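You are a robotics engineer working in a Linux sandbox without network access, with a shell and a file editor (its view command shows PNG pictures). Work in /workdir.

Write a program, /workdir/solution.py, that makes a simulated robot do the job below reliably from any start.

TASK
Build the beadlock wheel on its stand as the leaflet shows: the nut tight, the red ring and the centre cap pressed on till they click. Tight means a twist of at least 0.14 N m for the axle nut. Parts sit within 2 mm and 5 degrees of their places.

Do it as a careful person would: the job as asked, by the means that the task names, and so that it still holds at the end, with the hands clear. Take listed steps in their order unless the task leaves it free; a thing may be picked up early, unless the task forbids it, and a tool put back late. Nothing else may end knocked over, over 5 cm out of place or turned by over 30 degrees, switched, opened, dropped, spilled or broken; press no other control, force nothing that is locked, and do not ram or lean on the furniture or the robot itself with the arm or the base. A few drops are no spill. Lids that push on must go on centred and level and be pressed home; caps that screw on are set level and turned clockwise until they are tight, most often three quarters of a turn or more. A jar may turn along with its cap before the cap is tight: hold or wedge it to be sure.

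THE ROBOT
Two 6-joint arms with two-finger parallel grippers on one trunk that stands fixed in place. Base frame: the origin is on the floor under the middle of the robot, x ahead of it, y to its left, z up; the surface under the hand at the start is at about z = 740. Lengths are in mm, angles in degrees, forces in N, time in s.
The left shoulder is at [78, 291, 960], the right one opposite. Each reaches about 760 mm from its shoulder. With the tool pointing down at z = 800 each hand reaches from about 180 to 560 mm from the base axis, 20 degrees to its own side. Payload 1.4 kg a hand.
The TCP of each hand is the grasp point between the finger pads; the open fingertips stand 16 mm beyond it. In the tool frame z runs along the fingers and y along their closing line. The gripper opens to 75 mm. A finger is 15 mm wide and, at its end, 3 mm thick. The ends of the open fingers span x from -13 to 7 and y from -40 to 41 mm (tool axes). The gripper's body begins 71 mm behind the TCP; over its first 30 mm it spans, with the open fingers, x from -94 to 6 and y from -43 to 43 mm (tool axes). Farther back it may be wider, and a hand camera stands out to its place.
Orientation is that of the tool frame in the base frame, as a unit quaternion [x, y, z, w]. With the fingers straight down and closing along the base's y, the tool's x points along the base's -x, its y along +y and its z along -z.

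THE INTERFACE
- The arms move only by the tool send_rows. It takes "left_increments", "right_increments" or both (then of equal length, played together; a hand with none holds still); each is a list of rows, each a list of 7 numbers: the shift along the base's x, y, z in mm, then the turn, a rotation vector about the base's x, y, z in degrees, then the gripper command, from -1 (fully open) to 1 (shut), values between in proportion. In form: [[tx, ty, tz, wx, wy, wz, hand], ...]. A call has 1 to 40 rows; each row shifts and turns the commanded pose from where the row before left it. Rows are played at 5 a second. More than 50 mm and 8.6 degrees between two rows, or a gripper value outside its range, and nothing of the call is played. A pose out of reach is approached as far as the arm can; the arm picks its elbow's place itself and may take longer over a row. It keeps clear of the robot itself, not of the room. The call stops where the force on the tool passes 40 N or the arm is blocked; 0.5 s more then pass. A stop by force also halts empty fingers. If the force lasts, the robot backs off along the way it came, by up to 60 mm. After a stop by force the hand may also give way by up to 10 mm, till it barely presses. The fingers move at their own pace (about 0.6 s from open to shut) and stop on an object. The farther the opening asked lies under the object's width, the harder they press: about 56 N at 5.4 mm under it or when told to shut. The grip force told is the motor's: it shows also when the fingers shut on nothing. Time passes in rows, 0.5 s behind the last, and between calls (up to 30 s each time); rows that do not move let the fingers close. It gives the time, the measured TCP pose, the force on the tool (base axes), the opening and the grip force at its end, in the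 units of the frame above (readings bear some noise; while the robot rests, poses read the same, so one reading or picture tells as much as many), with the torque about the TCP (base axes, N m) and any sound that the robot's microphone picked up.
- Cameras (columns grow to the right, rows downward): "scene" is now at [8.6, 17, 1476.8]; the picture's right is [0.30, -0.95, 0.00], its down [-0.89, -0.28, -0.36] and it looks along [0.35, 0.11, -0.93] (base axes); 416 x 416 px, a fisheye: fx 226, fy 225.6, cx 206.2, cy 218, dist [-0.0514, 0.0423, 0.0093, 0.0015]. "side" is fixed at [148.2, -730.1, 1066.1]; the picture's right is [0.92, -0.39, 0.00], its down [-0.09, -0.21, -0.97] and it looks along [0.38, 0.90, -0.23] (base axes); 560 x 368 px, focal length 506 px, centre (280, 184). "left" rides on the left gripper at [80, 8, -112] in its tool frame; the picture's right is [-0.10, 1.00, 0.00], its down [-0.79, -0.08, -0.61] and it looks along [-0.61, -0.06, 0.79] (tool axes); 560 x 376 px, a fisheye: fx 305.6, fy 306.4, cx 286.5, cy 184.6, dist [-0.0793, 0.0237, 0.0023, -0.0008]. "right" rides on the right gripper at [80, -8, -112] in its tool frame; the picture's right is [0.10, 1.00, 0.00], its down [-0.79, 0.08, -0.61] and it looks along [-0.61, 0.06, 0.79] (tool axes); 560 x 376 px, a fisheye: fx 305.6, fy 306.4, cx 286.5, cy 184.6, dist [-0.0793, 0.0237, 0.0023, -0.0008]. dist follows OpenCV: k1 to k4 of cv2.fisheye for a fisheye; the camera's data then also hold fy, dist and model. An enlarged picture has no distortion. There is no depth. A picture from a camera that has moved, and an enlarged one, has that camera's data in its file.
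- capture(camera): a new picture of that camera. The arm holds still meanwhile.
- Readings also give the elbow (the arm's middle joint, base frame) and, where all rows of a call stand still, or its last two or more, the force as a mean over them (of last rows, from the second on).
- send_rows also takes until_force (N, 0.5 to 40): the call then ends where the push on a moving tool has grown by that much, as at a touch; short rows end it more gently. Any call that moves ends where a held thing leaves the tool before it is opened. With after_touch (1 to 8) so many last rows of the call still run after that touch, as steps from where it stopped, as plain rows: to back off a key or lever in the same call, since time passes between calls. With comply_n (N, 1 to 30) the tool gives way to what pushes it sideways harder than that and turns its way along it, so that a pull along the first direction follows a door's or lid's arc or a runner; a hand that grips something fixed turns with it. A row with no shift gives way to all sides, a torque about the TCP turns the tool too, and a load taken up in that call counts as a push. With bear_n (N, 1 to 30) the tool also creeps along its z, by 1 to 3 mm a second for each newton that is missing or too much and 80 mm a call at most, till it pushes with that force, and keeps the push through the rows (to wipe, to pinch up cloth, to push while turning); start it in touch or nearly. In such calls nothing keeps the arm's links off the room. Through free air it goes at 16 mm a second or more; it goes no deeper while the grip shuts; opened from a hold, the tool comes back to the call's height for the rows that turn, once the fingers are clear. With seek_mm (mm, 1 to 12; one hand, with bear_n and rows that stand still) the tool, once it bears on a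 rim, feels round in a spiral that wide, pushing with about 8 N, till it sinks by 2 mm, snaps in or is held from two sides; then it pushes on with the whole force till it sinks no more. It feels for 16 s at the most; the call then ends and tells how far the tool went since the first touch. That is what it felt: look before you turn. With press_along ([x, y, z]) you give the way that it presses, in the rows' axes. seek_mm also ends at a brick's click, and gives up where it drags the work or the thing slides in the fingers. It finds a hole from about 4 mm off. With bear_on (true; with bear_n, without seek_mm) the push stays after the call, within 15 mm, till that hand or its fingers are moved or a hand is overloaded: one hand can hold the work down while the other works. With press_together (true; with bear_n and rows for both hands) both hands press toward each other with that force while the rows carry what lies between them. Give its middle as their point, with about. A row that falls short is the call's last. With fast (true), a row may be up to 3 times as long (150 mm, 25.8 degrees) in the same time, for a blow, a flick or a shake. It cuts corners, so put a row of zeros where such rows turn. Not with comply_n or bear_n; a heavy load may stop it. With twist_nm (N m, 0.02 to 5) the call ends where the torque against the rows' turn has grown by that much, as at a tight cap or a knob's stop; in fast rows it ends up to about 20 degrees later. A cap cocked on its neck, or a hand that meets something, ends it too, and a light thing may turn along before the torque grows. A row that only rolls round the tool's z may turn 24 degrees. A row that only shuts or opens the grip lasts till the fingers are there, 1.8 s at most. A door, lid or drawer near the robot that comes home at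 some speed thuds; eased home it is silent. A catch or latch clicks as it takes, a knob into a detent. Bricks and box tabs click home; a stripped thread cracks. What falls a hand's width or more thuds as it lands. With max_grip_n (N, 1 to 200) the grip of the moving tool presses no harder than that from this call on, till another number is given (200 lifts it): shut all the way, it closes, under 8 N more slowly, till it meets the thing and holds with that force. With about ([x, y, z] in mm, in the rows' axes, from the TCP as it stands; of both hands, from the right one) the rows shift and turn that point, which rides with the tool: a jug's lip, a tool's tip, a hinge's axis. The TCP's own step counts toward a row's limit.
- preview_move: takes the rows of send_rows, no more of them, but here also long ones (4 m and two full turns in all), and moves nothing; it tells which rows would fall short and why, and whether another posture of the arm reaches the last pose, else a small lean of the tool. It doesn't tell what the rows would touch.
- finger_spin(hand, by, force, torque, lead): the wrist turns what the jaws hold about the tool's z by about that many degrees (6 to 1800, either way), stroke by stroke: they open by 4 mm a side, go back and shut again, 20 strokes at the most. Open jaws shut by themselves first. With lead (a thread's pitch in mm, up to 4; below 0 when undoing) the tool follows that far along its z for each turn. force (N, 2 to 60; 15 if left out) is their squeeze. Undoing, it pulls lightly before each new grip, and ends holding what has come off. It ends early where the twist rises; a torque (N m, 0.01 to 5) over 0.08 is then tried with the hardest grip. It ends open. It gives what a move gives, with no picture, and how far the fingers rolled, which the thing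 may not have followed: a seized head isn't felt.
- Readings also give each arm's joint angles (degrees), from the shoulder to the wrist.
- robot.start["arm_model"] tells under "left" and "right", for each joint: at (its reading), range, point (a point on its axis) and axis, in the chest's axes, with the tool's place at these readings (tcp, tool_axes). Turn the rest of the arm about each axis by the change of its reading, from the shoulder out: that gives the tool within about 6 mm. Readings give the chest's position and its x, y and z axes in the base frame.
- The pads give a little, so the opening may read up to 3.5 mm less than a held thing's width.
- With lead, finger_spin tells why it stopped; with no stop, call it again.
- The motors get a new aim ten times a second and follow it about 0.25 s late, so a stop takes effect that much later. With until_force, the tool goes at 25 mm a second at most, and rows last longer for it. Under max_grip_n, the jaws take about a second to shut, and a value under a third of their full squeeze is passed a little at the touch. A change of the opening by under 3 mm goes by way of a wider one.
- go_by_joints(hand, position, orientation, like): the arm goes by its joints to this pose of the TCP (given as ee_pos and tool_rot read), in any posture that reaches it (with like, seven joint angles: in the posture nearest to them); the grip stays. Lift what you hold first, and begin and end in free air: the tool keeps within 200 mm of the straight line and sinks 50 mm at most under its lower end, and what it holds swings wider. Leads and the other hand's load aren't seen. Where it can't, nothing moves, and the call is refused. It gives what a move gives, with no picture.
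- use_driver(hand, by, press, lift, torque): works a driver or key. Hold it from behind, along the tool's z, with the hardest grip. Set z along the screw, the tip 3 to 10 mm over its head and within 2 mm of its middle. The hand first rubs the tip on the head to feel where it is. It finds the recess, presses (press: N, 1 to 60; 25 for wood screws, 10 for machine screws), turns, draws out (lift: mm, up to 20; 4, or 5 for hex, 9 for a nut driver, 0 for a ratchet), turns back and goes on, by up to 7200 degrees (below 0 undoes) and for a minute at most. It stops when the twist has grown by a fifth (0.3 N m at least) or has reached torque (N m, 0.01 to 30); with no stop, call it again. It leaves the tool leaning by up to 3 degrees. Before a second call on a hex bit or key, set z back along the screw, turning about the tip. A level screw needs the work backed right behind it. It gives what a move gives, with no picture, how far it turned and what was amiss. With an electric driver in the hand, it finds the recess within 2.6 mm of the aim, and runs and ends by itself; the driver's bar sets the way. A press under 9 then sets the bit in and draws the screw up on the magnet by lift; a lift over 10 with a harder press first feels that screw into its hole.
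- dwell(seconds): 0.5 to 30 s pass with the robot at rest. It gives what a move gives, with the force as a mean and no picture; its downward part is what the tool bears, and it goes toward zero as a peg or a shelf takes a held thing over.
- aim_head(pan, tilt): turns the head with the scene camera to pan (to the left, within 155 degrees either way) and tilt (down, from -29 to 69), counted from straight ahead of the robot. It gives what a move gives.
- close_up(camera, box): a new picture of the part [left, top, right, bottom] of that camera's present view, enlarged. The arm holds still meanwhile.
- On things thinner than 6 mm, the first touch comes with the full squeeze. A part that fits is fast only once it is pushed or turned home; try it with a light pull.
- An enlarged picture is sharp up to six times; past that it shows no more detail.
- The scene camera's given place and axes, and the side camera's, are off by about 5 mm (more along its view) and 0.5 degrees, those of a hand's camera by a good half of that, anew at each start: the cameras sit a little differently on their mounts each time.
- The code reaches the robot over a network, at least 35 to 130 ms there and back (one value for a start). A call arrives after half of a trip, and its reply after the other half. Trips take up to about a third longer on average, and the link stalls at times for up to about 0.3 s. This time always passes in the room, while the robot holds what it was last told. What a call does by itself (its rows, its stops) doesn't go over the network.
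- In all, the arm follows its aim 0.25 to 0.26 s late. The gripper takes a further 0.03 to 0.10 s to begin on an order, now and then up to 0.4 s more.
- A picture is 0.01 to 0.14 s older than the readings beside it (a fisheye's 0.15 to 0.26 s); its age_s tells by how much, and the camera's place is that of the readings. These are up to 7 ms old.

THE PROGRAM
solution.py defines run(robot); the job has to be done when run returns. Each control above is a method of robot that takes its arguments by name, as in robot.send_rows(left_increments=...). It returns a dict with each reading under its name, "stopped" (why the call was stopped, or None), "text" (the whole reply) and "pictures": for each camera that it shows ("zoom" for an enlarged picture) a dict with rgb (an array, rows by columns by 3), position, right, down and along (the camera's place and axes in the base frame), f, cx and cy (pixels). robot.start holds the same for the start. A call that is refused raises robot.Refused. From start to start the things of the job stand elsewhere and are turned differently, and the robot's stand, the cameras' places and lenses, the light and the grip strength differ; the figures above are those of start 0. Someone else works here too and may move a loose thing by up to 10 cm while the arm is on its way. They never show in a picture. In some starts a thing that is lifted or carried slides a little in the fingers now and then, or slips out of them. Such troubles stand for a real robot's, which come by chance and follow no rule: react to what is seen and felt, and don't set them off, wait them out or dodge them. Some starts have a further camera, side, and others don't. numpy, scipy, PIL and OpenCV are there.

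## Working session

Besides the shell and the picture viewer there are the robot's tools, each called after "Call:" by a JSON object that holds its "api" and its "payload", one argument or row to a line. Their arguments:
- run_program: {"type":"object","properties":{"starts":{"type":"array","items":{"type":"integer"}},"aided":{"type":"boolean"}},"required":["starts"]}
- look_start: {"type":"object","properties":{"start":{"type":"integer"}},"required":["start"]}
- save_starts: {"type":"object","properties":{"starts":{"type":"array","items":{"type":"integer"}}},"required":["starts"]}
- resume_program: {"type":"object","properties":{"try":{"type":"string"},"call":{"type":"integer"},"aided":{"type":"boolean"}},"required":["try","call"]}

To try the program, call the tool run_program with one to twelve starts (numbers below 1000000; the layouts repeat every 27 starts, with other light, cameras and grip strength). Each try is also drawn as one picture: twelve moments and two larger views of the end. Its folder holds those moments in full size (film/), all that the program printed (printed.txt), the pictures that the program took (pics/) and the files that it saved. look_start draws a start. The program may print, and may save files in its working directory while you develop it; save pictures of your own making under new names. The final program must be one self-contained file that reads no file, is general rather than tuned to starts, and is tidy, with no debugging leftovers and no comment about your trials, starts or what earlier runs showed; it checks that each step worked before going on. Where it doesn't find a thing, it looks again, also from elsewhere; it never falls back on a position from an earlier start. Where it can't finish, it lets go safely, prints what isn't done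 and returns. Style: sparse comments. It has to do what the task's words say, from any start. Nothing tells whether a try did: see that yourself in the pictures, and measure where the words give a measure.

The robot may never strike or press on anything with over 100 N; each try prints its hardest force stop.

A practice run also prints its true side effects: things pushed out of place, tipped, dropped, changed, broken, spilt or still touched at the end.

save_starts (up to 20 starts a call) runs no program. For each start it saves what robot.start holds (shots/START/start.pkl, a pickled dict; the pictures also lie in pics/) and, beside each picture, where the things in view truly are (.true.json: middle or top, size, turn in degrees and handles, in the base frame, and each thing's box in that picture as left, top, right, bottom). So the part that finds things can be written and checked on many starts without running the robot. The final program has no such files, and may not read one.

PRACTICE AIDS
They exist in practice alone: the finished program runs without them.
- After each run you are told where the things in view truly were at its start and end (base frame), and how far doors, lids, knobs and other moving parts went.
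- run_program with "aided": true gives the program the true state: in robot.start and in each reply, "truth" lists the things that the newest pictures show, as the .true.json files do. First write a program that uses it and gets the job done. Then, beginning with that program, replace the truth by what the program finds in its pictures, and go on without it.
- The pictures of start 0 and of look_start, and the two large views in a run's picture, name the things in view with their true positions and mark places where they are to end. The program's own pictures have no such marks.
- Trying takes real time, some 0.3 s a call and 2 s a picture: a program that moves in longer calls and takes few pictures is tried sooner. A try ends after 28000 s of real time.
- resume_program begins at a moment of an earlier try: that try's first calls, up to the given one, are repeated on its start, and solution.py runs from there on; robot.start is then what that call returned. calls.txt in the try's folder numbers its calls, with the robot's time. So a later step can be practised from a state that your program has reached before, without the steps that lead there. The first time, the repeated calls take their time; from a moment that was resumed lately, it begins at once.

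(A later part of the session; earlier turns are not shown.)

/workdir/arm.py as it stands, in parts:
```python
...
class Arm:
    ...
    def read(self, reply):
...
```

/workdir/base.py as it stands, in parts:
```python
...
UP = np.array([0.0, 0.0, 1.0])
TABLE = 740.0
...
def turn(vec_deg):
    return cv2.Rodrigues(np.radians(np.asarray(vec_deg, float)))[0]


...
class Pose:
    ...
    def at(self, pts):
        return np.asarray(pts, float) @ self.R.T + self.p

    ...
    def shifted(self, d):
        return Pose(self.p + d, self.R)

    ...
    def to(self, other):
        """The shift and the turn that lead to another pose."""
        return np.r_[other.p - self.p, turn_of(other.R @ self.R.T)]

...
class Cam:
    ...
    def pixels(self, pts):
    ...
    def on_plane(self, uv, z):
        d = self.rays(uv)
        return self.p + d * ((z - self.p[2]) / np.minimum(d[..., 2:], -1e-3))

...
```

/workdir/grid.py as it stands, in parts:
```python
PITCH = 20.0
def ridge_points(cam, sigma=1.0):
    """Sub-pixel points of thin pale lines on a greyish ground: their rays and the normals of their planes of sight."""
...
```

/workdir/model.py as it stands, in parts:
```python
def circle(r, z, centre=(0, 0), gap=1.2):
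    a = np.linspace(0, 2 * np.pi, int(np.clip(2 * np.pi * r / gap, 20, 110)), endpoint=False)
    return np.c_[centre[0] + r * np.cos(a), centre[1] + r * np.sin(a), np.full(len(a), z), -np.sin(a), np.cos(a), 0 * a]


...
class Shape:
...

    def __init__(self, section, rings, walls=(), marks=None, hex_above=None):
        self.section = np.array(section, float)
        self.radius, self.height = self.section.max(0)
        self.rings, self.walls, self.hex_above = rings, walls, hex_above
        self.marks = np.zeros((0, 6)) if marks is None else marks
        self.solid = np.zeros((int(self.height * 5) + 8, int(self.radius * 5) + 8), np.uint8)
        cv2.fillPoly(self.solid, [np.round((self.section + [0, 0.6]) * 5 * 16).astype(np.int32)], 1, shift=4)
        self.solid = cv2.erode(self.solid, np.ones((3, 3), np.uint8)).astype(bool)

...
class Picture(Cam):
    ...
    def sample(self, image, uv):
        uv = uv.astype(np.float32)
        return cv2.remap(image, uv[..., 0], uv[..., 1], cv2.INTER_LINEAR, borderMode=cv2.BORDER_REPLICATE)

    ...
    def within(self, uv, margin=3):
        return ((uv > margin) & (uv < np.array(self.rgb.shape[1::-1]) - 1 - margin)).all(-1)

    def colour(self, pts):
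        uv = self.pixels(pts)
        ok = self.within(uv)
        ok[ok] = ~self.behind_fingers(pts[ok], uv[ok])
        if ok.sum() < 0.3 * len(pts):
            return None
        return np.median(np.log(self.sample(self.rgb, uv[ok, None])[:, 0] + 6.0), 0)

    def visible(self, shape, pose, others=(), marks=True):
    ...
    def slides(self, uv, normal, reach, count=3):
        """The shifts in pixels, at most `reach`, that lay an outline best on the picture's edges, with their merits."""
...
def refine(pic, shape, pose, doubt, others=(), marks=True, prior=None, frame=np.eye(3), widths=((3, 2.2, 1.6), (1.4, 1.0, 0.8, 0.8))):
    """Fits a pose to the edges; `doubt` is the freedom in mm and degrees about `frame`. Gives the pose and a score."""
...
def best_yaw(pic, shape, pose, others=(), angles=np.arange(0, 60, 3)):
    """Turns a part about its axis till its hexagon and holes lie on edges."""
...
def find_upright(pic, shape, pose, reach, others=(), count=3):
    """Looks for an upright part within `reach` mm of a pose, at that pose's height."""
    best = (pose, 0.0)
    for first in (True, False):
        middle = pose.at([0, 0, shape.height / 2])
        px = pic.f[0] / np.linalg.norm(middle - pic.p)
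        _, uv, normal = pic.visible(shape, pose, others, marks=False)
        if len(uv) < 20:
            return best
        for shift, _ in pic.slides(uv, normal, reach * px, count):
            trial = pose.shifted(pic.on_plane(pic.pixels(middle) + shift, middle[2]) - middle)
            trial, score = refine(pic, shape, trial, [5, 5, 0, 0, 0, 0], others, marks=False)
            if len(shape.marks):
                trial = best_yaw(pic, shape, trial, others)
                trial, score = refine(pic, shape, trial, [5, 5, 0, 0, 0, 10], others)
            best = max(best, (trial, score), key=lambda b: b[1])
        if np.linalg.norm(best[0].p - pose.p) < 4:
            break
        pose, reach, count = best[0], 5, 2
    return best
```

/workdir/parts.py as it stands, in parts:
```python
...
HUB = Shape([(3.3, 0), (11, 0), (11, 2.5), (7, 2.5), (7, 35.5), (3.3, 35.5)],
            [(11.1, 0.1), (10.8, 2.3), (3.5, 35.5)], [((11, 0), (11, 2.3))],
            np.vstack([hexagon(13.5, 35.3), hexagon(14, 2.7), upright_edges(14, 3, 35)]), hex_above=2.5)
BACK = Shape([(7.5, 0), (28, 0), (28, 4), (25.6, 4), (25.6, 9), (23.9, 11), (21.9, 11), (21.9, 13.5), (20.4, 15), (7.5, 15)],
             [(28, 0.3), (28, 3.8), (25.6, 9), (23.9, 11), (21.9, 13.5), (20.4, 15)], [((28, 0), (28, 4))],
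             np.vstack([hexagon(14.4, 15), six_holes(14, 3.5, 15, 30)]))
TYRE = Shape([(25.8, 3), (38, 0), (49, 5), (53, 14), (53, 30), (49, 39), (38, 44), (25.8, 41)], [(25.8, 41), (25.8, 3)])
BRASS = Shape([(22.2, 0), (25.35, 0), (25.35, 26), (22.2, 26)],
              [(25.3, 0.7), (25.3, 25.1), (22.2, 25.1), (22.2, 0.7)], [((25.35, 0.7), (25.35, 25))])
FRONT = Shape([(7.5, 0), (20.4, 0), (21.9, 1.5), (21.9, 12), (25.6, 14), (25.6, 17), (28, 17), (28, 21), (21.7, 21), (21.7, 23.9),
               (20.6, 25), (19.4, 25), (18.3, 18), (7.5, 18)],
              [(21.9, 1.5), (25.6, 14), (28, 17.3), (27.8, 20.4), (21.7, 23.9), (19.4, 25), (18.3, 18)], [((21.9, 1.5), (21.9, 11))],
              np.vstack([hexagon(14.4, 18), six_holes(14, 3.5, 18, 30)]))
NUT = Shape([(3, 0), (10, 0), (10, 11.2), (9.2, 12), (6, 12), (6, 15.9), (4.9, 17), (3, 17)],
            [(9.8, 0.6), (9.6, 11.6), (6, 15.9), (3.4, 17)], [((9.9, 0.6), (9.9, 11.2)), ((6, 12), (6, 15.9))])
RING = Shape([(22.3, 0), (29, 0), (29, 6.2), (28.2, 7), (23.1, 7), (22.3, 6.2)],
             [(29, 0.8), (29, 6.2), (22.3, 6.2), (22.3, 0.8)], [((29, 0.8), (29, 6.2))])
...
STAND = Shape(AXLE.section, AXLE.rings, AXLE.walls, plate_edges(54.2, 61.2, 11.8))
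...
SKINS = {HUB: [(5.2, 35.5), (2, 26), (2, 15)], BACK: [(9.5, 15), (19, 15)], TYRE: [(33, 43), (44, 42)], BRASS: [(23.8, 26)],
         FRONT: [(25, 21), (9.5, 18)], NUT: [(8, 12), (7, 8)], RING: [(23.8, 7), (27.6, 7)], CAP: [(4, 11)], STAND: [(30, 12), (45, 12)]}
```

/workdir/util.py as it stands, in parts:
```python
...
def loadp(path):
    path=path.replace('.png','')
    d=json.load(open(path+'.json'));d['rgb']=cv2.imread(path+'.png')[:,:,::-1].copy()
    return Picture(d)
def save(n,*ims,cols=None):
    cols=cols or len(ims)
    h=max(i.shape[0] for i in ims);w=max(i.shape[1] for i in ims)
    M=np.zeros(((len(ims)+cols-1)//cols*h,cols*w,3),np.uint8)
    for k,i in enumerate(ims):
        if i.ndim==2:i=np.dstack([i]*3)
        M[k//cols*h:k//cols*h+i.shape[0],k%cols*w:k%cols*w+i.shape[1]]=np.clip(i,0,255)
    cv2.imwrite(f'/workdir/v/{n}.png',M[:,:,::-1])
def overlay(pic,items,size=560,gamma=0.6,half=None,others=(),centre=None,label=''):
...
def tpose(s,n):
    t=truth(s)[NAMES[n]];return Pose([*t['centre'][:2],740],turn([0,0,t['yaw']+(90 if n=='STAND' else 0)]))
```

```bash
cd /workdir && cat > sight.py <<'EOF'


def has_colour(pic, shape, pose):
    own = pic.colour(pose.at(np.vstack([circle(r, z, gap=6)[:, :3] for r, z in SKINS[shape]])))
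    ground = pic.colour(pose.at(circle(90 if shape is STAND else max(shape.radius + 12, 32), 0, gap=6)[:, :3]))
    if own is None or ground is None:
        return False
    red, blue, bright = own[0] - own[1], own[2] - own[1], own.mean() - ground.mean()
    plain = abs(red) < 0.25 and abs(blue) < 0.25
    return {STAND: blue - red > 0.1 and bright < -0.1, NUT: red < -0.35 and blue > 0.3, RING: red > 0.7,
            BRASS: blue < -0.45 and 0 < red < 0.55, HUB: plain and bright > -0.7, FRONT: plain and bright > -0.6
            }.get(shape, plain and bright < -0.45)


def grid_heading(pics):
    """The way that the mat's lines run, up to quarter turns."""
    places, along = [], []
    for pic in pics:
        _, normals, uv = ridge_points(pic)
        places.append(pic.on_plane(uv, TABLE))
        along.append(np.cross(normals @ pic.R.T, UP))
    places, along = np.vstack(places), np.vstack(along)
    along /= np.linalg.norm(along, axis=1, keepdims=True)

    def order(heading):
        return np.prod([abs(np.exp(2j * np.pi / PITCH * places[np.abs(along @ e) < 0.25] @ e).sum())
                        for e in turn([0, 0, heading]).T[:2]])

    return max(np.arange(-50, 40, 0.25), key=order)


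def search(pics, shape, centre, reach, taken=(), yaws=(0,)):
    """The best match for an upright part within `reach` of `centre` and off the taken places: pose and score."""
    peaks = []
    for pic, yaw in itertools.product(pics, yaws):
        stride = 0.13 * np.linalg.norm(centre - pic.p)
        steps = np.arange(-np.round(reach / stride), np.round(reach / stride) + 1) * stride
        for dx, dy in itertools.product(steps, steps):
            pose = Pose([centre[0] + dx, centre[1] + dy, TABLE], turn([0, 0, yaw]))
            middle = pose.at([0, 0, min(shape.height / 2, 15)])
            depth = (middle - pic.p) @ pic.R[:, 2]
            if np.hypot(dx, dy) > reach + stride / 2 or depth < 60 or not pic.within(pic.pixels(middle), 12):
                continue
            _, uv, normal = pic.visible(shape, pose, marks=shape in (STAND, HUB))
            if len(uv) < 40:
                continue
            for shift, merit in pic.slides(uv, normal, 0.8 * stride * pic.f[0] / depth, 3):
                trial = pose.shifted(pic.on_plane(pic.pixels(middle) + shift, middle[2]) - middle)
                if np.linalg.norm((trial.p - centre)[:2]) < reach and all(
                        np.linalg.norm((trial.p - p)[:2]) > r + min(shape.radius, 25) - 6 for p, r in taken):
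                    peaks.append((merit, pic, trial))
    best, tried = (None, 0.0), []
    for _, pic, trial in sorted(peaks, key=lambda peak: -peak[0])[:80]:
        if any(pic is a and np.linalg.norm(b.to(trial)) < 6 for a, b in tried) or not has_colour(pic, shape, trial):
            continue
        tried.append((pic, trial))
        pose, score = find_upright(pic, shape, trial, 6, count=2)
        if score > best[1] and has_colour(pic, shape, pose):
            best = pose, score
        if len(tried) == (8 if shape is HUB else 4):
            break
    return best
EOF
python - <<'EOF'
m=open('/workdir/model.py').read()
m=m.replace('''        _, uv, normal = pic.visible(shape, pose, others, marks=False)
        if len(uv) < 20:
            return best''','''        _, uv, normal = pic.visible(shape, pose, others, marks=not shape.sixfold)
        if len(uv) < 20:
            return best''')
m=m.replace('''            trial, score = refine(pic, shape, trial, [5, 5, 0, 0, 0, 0], others, marks=False)
            if len(shape.marks):
                trial = best_yaw(pic, shape, trial, others)
                trial, score = refine(pic, shape, trial, [5, 5, 0, 0, 0, 10], others)
''','''            if shape.sixfold:
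                trial = best_yaw(pic, shape, refine(pic, shape, trial, [5, 5, 0, 0, 0, 0], others, marks=False)[0], others)
            trial, score = refine(pic, shape, trial, [5, 5, 0, 0, 0, 10 * (len(shape.marks) > 0)], others)
''')
m=m.replace("marks=None, hex_above=None):","marks=None, sixfold=False, hex_above=None):").replace("self.rings, self.walls, self.hex_above = rings, walls, hex_above","self.rings, self.walls, self.sixfold, self.hex_above = rings, walls, sixfold, hex_above")
open('/workdir/model.py','w').write(m)
p=open('/workdir/parts.py').read()
p=p.replace("]), hex_above=2.5","]), sixfold=True, hex_above=2.5").replace("15, 30)]))","15, 30)]), sixfold=True)").replace("18, 30)]))","18, 30)]), sixfold=True)")
open('/workdir/parts.py','w').write(p)
EOF
cat > t15.py <<'EOF'
from util import *
S=[int(a) for a in sys.argv[1:]];H=pickle.load(open('H.pkl','rb'))
for s in S:
    pics=[loadp(f) for f in sorted(glob.glob(f'runs/008_start{s}/pics/*_zoom.png'))]
    raw=loadp(sorted(glob.glob(f'runs/008_start{s}/pics/*_scene.png'))[-1]);t=time.time()
    x,y=np.mgrid[120:800:10,-800:800:10];P=np.stack([x,y,0*x+740],-1)
    c=np.log(raw.sample(raw.rgb,raw.pixels(P))+20.0);b=cv2.GaussianBlur(np.exp(8*(c[...,2]-c[...,0])),(0,0),8,borderType=cv2.BORDER_CONSTANT)
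    centre=P.reshape(-1,3)[b.argmax()].astype(float)
    near=sorted(pics,key=lambda p:np.linalg.norm(p.pixels(centre)-208))
    h=grid_heading(near[:2])
    st,sc=search(near[:3],STAND,centre,200,yaws=(h,h+90))
    o=f"{s} mat {(centre-tpose(s,'STAND').p)[:2]} h {h} stand {np.linalg.norm(st.p-H[s]-tpose(s,'STAND').p):.0f}/{sc:.2f} {st.yaw:.1f}|"
    taken=[(st.p,55)]
    for n in ('TYRE','FRONT','BACK','BRASS','RING','NUT','CAP','HUB'):
        sh=globals()[n];p,sc=search(pics,sh,st.p,350,taken)
        if p is None: o+=f' {n} none';continue
        taken.append((p.p,sh.radius));o+=f" {n[:2]} {np.linalg.norm(p.p-H[s]-tpose(s,n).p):.0f}/{sc:.2f}"
    print(o,round(time.time()-t),flush=True)
EOF
export OMP_NUM_THREADS=1; python t15.py 0 1 2 5 8 10 > v/1.txt & python t15.py 11 17 18 22 23 26 > v/2.txt; wait; cat v/1.txt v/2.txt
```

```text
0 mat [-16.   0.] h -44.5 stand 0/0.61 -44.5| TY 2/0.62 FR 2/0.54 BA 2/0.67 BR 2/0.76 RI 2/0.82 NU 0/0.69 CA 2/0.77 HU 557/0.35 13
1 mat [ 30. -25.] h -45.5 stand 0/0.66 -45.5| TY 1/0.64 FR 2/0.73 BA 2/0.71 BRASS none RI 3/0.85 NU 2/0.70 CA 3/0.82 HU 1/0.36 13
2 mat [-95. -85.] h 0.75 stand 0/0.74 0.9| TY 3/0.66 FR 2/0.67 BA 3/0.65 BR 2/0.68 RI 2/0.83 NU 2/0.69 CA 3/0.77 HU 2/0.51 12
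5 mat [-102.  -65.] h -45.25 stand 0/0.74 -45.2| TY 2/0.52 FR 2/0.54 BA 2/0.73 BR 2/0.71 RI 2/0.81 NU 1/0.74 CA 0/0.78 HU 3/0.43 13
8 mat [118. -44.] h -45.5 stand 0/0.68 -45.4| TY 1/0.65 FR 1/0.61 BA 3/0.68 BR 3/0.54 RI 2/0.84 NU 1/0.69 CA 2/0.82 HU 2/0.55 14
10 mat [25. 45.] h 0.0 stand 0/0.71 0.1| TY 3/0.57 FR 4/0.66 BA 4/0.64 BR 2/0.77 RI 2/0.86 NU 2/0.71 CA 1/0.79 HU 2/0.49 14
11 mat [  9. 155.] h -44.75 stand 0/0.56 -44.7| TY 387/0.49 FR 2/0.69 BA 3/0.67 BR 4/0.73 RI 3/0.86 NU 3/0.74 CA 5/0.81 HU 4/0.61 13
17 mat [ -95. -115.] h 0.0 stand 0/0.57 -0.3| TY 339/0.38 FR 1/0.57 BA 3/0.59 BR 2/0.63 RI 2/0.81 NU 2/0.66 CA 1/0.79 HU 58/0.30 14Traceback (most recent call last):
  File "/workdir/t15.py", line 12, in <module>
    o=f"{s} mat {(centre-tpose(s,'STAND').p)[:2]} h {h} stand {np.linalg.norm(st.p-H[s]-tpose(s,'STAND').p):.0f}/{sc:.2f} {st.yaw:.1f}|"
                                                                              ^^^^
AttributeError: 'NoneType' object has no attribute 'p'
```

```bash
cd /workdir && cat > t16.py <<'EOF'
from util import *
H=pickle.load(open('H.pkl','rb'));ims=[]
for s,n in((0,'HUB'),(1,'HUB'),(5,'HUB'),(11,'HUB'),(11,'TYRE'),(0,'TYRE'),(1,'BRASS'),(23,'HUB')):
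    pics=[loadp(f) for f in sorted(glob.glob(f'runs/008_start{s}/pics/*_zoom.png'))]
    p=tpose(s,n).shifted(H[s]);sh=globals()[n];pic=min(pics,key=lambda q:np.abs(q.pixels(p.p)-208).max())
    f,sc=find_upright(pic,sh,p,6)
    ims.append(overlay(pic,[(sh,f)],300,half=30 if n=='HUB' else 80,label=f'{s} {sc:.2f} {has_colour(pic,sh,f)} {pic.pixels(p.p).round()}'))
save('a',*ims,cols=4)
EOF
python t16.py
```

```text
(no output)
```

View /workdir/v/a.png

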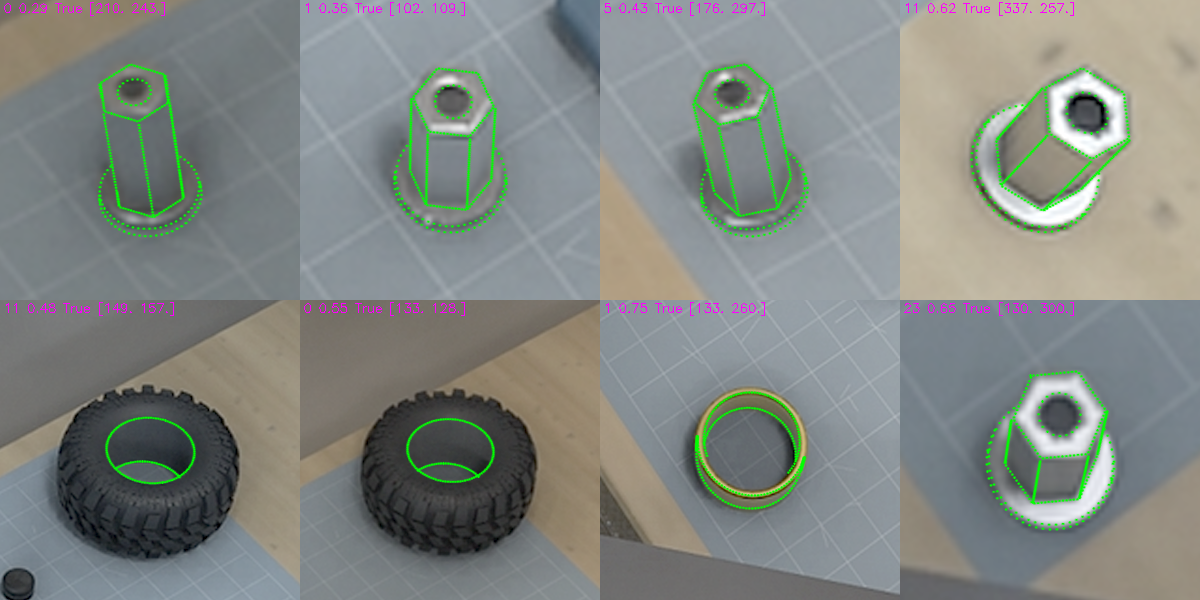

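```bash
cd /workdir && ls && wc -l base.py grid.py model.py parts.py sight.py arm.py && cat base.py grid.py
```

```text
D.pkl
H.pkl
arm.py
base.py
dev0.py
e1.py
e2.py
e3.py
e4.py
grid.py
lay.py
lay2.py
model.py
mont.py
parts.py
pics
runs
shots
sight.py
solution.py
start0
t1.py
t10.py
t11.py
t12.py
t13.py
t14.py
t15.py
t16.py
t2.py
t3.py
t4.py
t5.py
t6.py
t7.py
t8.py
t9.py
util.py
v
  151 base.py
   93 grid.py
  232 model.py
   42 parts.py
   62 sight.py
  195 arm.py
  775 total
import copy
import itertools

import numpy as np
import cv2
from scipy.spatial.transform import Rotation as Rot

UP = np.array([0.0, 0.0, 1.0])
TABLE = 740.0


def unit(v):
    return np.asarray(v, float) / np.linalg.norm(v)


def turn(vec_deg):
    return cv2.Rodrigues(np.radians(np.asarray(vec_deg, float)))[0]


def turn_of(matrix):
    return Rot.from_matrix(matrix).as_rotvec(degrees=True)


def tool_axes(heading, lean):
    """Fingers down, leaning out by `lean` toward `heading`, closing across it."""
    return turn([0, 0, heading]) @ turn([0, -lean, 0]) @ np.diag([-1.0, 1.0, -1.0])


class Pose:
    def __init__(self, p, R=None):
        self.p = np.array(p, float)
        self.R = np.eye(3) if R is None else np.array(R, float)

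    def __matmul__(self, other):
        return Pose(self.p + self.R @ other.p, self.R @ other.R)

    def inv(self):
        return Pose(-self.R.T @ self.p, self.R.T)

    def at(self, pts):
        return np.asarray(pts, float) @ self.R.T + self.p

    def local(self, pts):
        return (np.asarray(pts, float) - self.p) @ self.R

    def shifted(self, d):
        return Pose(self.p + d, self.R)

    def turned(self, vec_deg, about):
        S = turn(vec_deg)
        return Pose(about + S @ (self.p - about), S @ self.R)

    def to(self, other):
        """The shift and the turn that lead to another pose."""
        return np.r_[other.p - self.p, turn_of(other.R @ self.R.T)]

    def plus(self, step):
        return Pose(self.p + step[:3], turn(step[3:]) @ self.R)

    @property
    def tilt(self):
        return np.degrees(np.arccos(np.clip(self.R[2, 2], -1, 1)))

    @property
    def yaw(self):
        return np.degrees(np.arctan2(self.R[1, 0] - self.R[0, 1], self.R[0, 0] + self.R[1, 1]))


class Cam:
    def __init__(self, pic):
        self.rgb = pic.get("rgb")
        self.p = np.array(pic["position"], float)
        u, _, vt = np.linalg.svd(np.array([pic["right"], pic["down"], pic["along"]], float).T)
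        self.R = u @ vt
        self.f = np.array([pic["f"], pic.get("fy", pic["f"])], float)
        self.c = np.array([pic["cx"], pic["cy"]], float)
        self.k = np.array(pic["dist"], float) if pic.get("model") == "fisheye" else None

    def pixels(self, pts):
        v = (np.asarray(pts, float) - self.p) @ self.R
        if self.k is None:
            return v[..., :2] / v[..., 2:] * self.f + self.c
        r = np.hypot(v[..., 0], v[..., 1]) + 1e-9
        t = np.arctan2(r, v[..., 2])
        t = t * (1 + sum(k * t ** (2 * i + 2) for i, k in enumerate(self.k)))
        return v[..., :2] * (t / r)[..., None] * self.f + self.c

    def rays(self, uv):
        m = (np.asarray(uv, float) - self.c) / self.f
        if self.k is None:
            v = np.concatenate([m, np.ones_like(m[..., :1])], -1)
        else:
            ts = np.linspace(0, 1.4, 300)
            r = np.linalg.norm(m, axis=-1, keepdims=True) + 1e-9
            t = np.interp(r, ts * (1 + sum(k * ts ** (2 * i + 2) for i, k in enumerate(self.k))), ts)
            v = np.concatenate([m / r * np.sin(t), np.cos(t)], -1)
        return v / np.linalg.norm(v, axis=-1, keepdims=True) @ self.R.T

    def on_plane(self, uv, z):
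        d = self.rays(uv)
        return self.p + d * ((z - self.p[2]) / np.minimum(d[..., 2:], -1e-3))

    def placed(self, pose):
        other = copy.copy(self)
        other.p, other.R = pose.p, pose.R
        return other

    @property
    def pose(self):
        return Pose(self.p, self.R)


class Kinematics:
    def __init__(self, model, chest):
        keep = [0, 1, 3, 4, 5, 6]
        self.q0 = np.array(model["at"], float)[keep]
        self.lim = np.array(model["range"], float)[keep]
        self.lim[2, 0] = 16
        self.pts = np.array(model["point"], float)[keep] + chest
        self.axes = np.array([unit(a) for a in np.array(model["axis"], float)[keep]])
        self.tcp = np.array(model["tcp"], float) + chest
        u, _, vt = np.linalg.svd(np.array(model["tool_axes"], float).T)
        self.R0 = u @ vt

    def forward(self, q):
        """The tool's pose, and a point and the direction of each joint's axis."""
        R, t = np.eye(3), np.zeros(3)
        pts, axes = [], []
        for a, p, d in zip(self.axes, self.pts, np.radians(q - self.q0)):
            pts.append(R @ p + t)
            axes.append(R @ a)
            S = cv2.Rodrigues(a * d)[0]
            t = R @ (p - S @ p) + t
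            R = R @ S
        return Pose(R @ self.tcp + t, R @ self.R0), np.array(pts), np.array(axes)

    def inverse(self, goal, q):
        q, last = np.array(q, float), np.inf
        for i in range(50):
            now, pts, axes = self.forward(q)
            e = np.r_[goal.p - now.p, 200 * cv2.Rodrigues(goal.R @ now.R.T)[0].ravel()]
            miss = np.linalg.norm(e)
            if miss < 0.02:
                return q
            if i > 8 and miss > 0.98 * last:
                break
            last = miss
            J = np.c_[np.cross(axes, now.p - pts), 200 * axes].T
            dq = np.degrees(np.linalg.solve(J.T @ J + 30 * np.eye(6), J.T @ e))
            q = np.clip(q + dq * min(1, 30 / np.abs(dq).max()), *self.lim.T)
        return None


PITCH = 20.0


def ridge_points(cam, sigma=1.0):
    """Sub-pixel points of thin pale lines on a greyish ground: their rays and the normals of their planes of sight."""
    rgb = cam.rgb.astype(np.float32)
    g = cv2.GaussianBlur(np.log(rgb.mean(2) + 12), (0, 0), sigma)
    gy, gx = np.gradient(g)
    gxy, gxx = np.gradient(gx)
    gyy = np.gradient(gy, axis=0)
    half = np.hypot((gxx - gyy) / 2, gxy)
    low, high = (gxx + gyy) / 2 - half, (gxx + gyy) / 2 + half
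    soft = cv2.GaussianBlur(g, (0, 0), 1.5)
    sy, sx = np.gradient(soft)
    sxy, sxx = np.gradient(sx)
    syy = np.gradient(sy, axis=0)
    a, b = cv2.GaussianBlur((sxx - syy) * half, (0, 0), 2), cv2.GaussianBlur(2 * sxy * half, (0, 0), 2)
    ang = 0.5 * np.arctan2(b, a) + np.pi / 2
    nx, ny = np.cos(ang), np.sin(ang)
    t = -(gx * nx + gy * ny) / np.minimum(low, -1e-6)
    ground = cv2.medianBlur(cam.rgb, 9).astype(np.float32) + 1
    spread = cv2.morphologyEx(np.log(ground.mean(2) + 12), cv2.MORPH_GRADIENT, np.ones((9, 9), np.uint8))
    ok = (np.abs(t) < 0.55) & (low < -0.0035) & (np.abs(high) < -0.6 * low) & (spread < 0.3)
    ok &= (ground[..., 2] > 0.85 * ground[..., 0]) & (ground[..., 2] < 1.6 * ground[..., 0]) & (ground.mean(2) > 22)
    ok[:4] = ok[-4:] = ok[:, :4] = ok[:, -4:] = False
    n, labels, stats, _ = cv2.connectedComponentsWithStats(ok.astype(np.uint8))
    ok &= (np.maximum(stats[:, 2], stats[:, 3]) >= 7)[labels]
    v, u = np.nonzero(ok)
    uv = np.c_[u + t[ok] * nx[ok], v + t[ok] * ny[ok]]
    along = np.c_[-ny[ok], nx[ok]]
    rays = cam.rays(uv) @ cam.R
    normals = np.cross(rays, cam.rays(uv + along) @ cam.R)
    return rays, normals / np.linalg.norm(normals, axis=1, keepdims=True), uv


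def grid_pose(cams, guess, mat, loose=8.0):
    """The camera's pose by the mat's grid, good up to whole squares, and its covariance."""
    parts = [ridge_points(c) for c in cams]
    rays, normals = (np.concatenate([x[i] for x in parts]) for i in (0, 1))
    focal = np.concatenate([np.full(len(x[0]), c.f[0]) for x, c in zip(parts, cams)])
    p, R = mat.local(guess.p), mat.R.T @ guess.R
    keep = (rays @ R.T)[:, 2] < -0.25
    rays, normals, focal = rays[keep], normals[keep], focal[keep]
    if len(rays) < 200:
        return None
    for width in np.radians([loose, loose, 6, 5, 4, 3, 3, 2.5, 2.5, 2, 2, 2]):
        n, d = normals @ R.T, rays @ R.T
        off = np.abs(n[:, :2]) / np.sqrt(1 - d[:, :2] ** 2 + 1e-6)
        axis = off.argmin(1)
        w = np.exp(-0.5 * (off.min(1) / width) ** 2)
        e = np.eye(3)[axis]
        J = np.cross(n, e)
        step = np.linalg.solve((J.T * w) @ J + 2 * np.eye(3), -(J.T * w) @ (n * e).sum(1))
        R = turn(np.degrees(step)) @ R
    keep = off.min(1) < np.radians(9)
    rays, focal, across = rays[keep], focal[keep], 1 - axis[keep]
    idx = np.arange(len(rays))
    if min((across == 0).sum(), (across == 1).sum()) < 60:
        return None
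    best = (-1,)
    pick = idx[:: max(1, len(idx) // 1200)]
    heights = p[2] + np.arange(-16, 16.1, 0.8)
    for tilt in itertools.product((-1.2, -0.6, 0, 0.6, 1.2), (-1.2, -0.6, 0, 0.6, 1.2), (-0.6, 0, 0.6)):
        d = rays[pick] @ (turn(tilt) @ R).T
        s = d[np.arange(len(pick)), across[pick]] / -d[:, 2]
        waves = np.exp(2j * np.pi / PITCH * np.outer(heights, s).astype(np.float32))
        sums = np.stack([waves[:, across[pick] == k].sum(1) for k in (0, 1)], 1)
        i = np.abs(sums).sum(1).argmax()
        if np.abs(sums[i]).sum() > best[0]:
            best = (np.abs(sums[i]).sum(), tilt, heights[i], -np.angle(sums[i]) / (2 * np.pi) * PITCH)
    R = turn(best[1]) @ R
    p = np.r_[p[:2] + (best[3] - p[:2] + PITCH / 2) % PITCH - PITCH / 2, best[2]]
    e = np.eye(3)[across]
    for width in (5, 4, 3, 2, 1.5, 1.2, 1, 0.8, 0.7, 0.6, 0.6):
        d = rays @ R.T
        reach = p[2] / -d[:, 2]
        s = p[across] + reach * d[idx, across]
        res = (s + PITCH / 2) % PITCH - PITCH / 2
        slope = e - np.outer(d[idx, across] / d[:, 2], UP)
        size = reach * np.linalg.norm(slope, axis=1) / focal
        J = np.c_[slope, np.cross(d, slope) * reach[:, None]] / size[:, None]
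        res = res / size
        w = np.exp(-0.5 * (res / width) ** 2) * (size < 2.5)
        H = (J.T * w) @ J + 1e-3 * np.eye(6)
        step = np.linalg.solve(H, -(J.T * w) @ res)
        p, R = p + step[:3], turn(np.degrees(step[3:])) @ R
    good = (np.abs(res) < 0.8) & (size < 2.5)
    if good.sum() < max(150, 0.45 * (size < 2.5).sum()):
        return None
    axes = np.kron(np.diag([1, np.degrees(1)]), mat.R)
    return mat @ Pose(p, R), 4 * axes @ np.linalg.inv(H) @ axes.T
```

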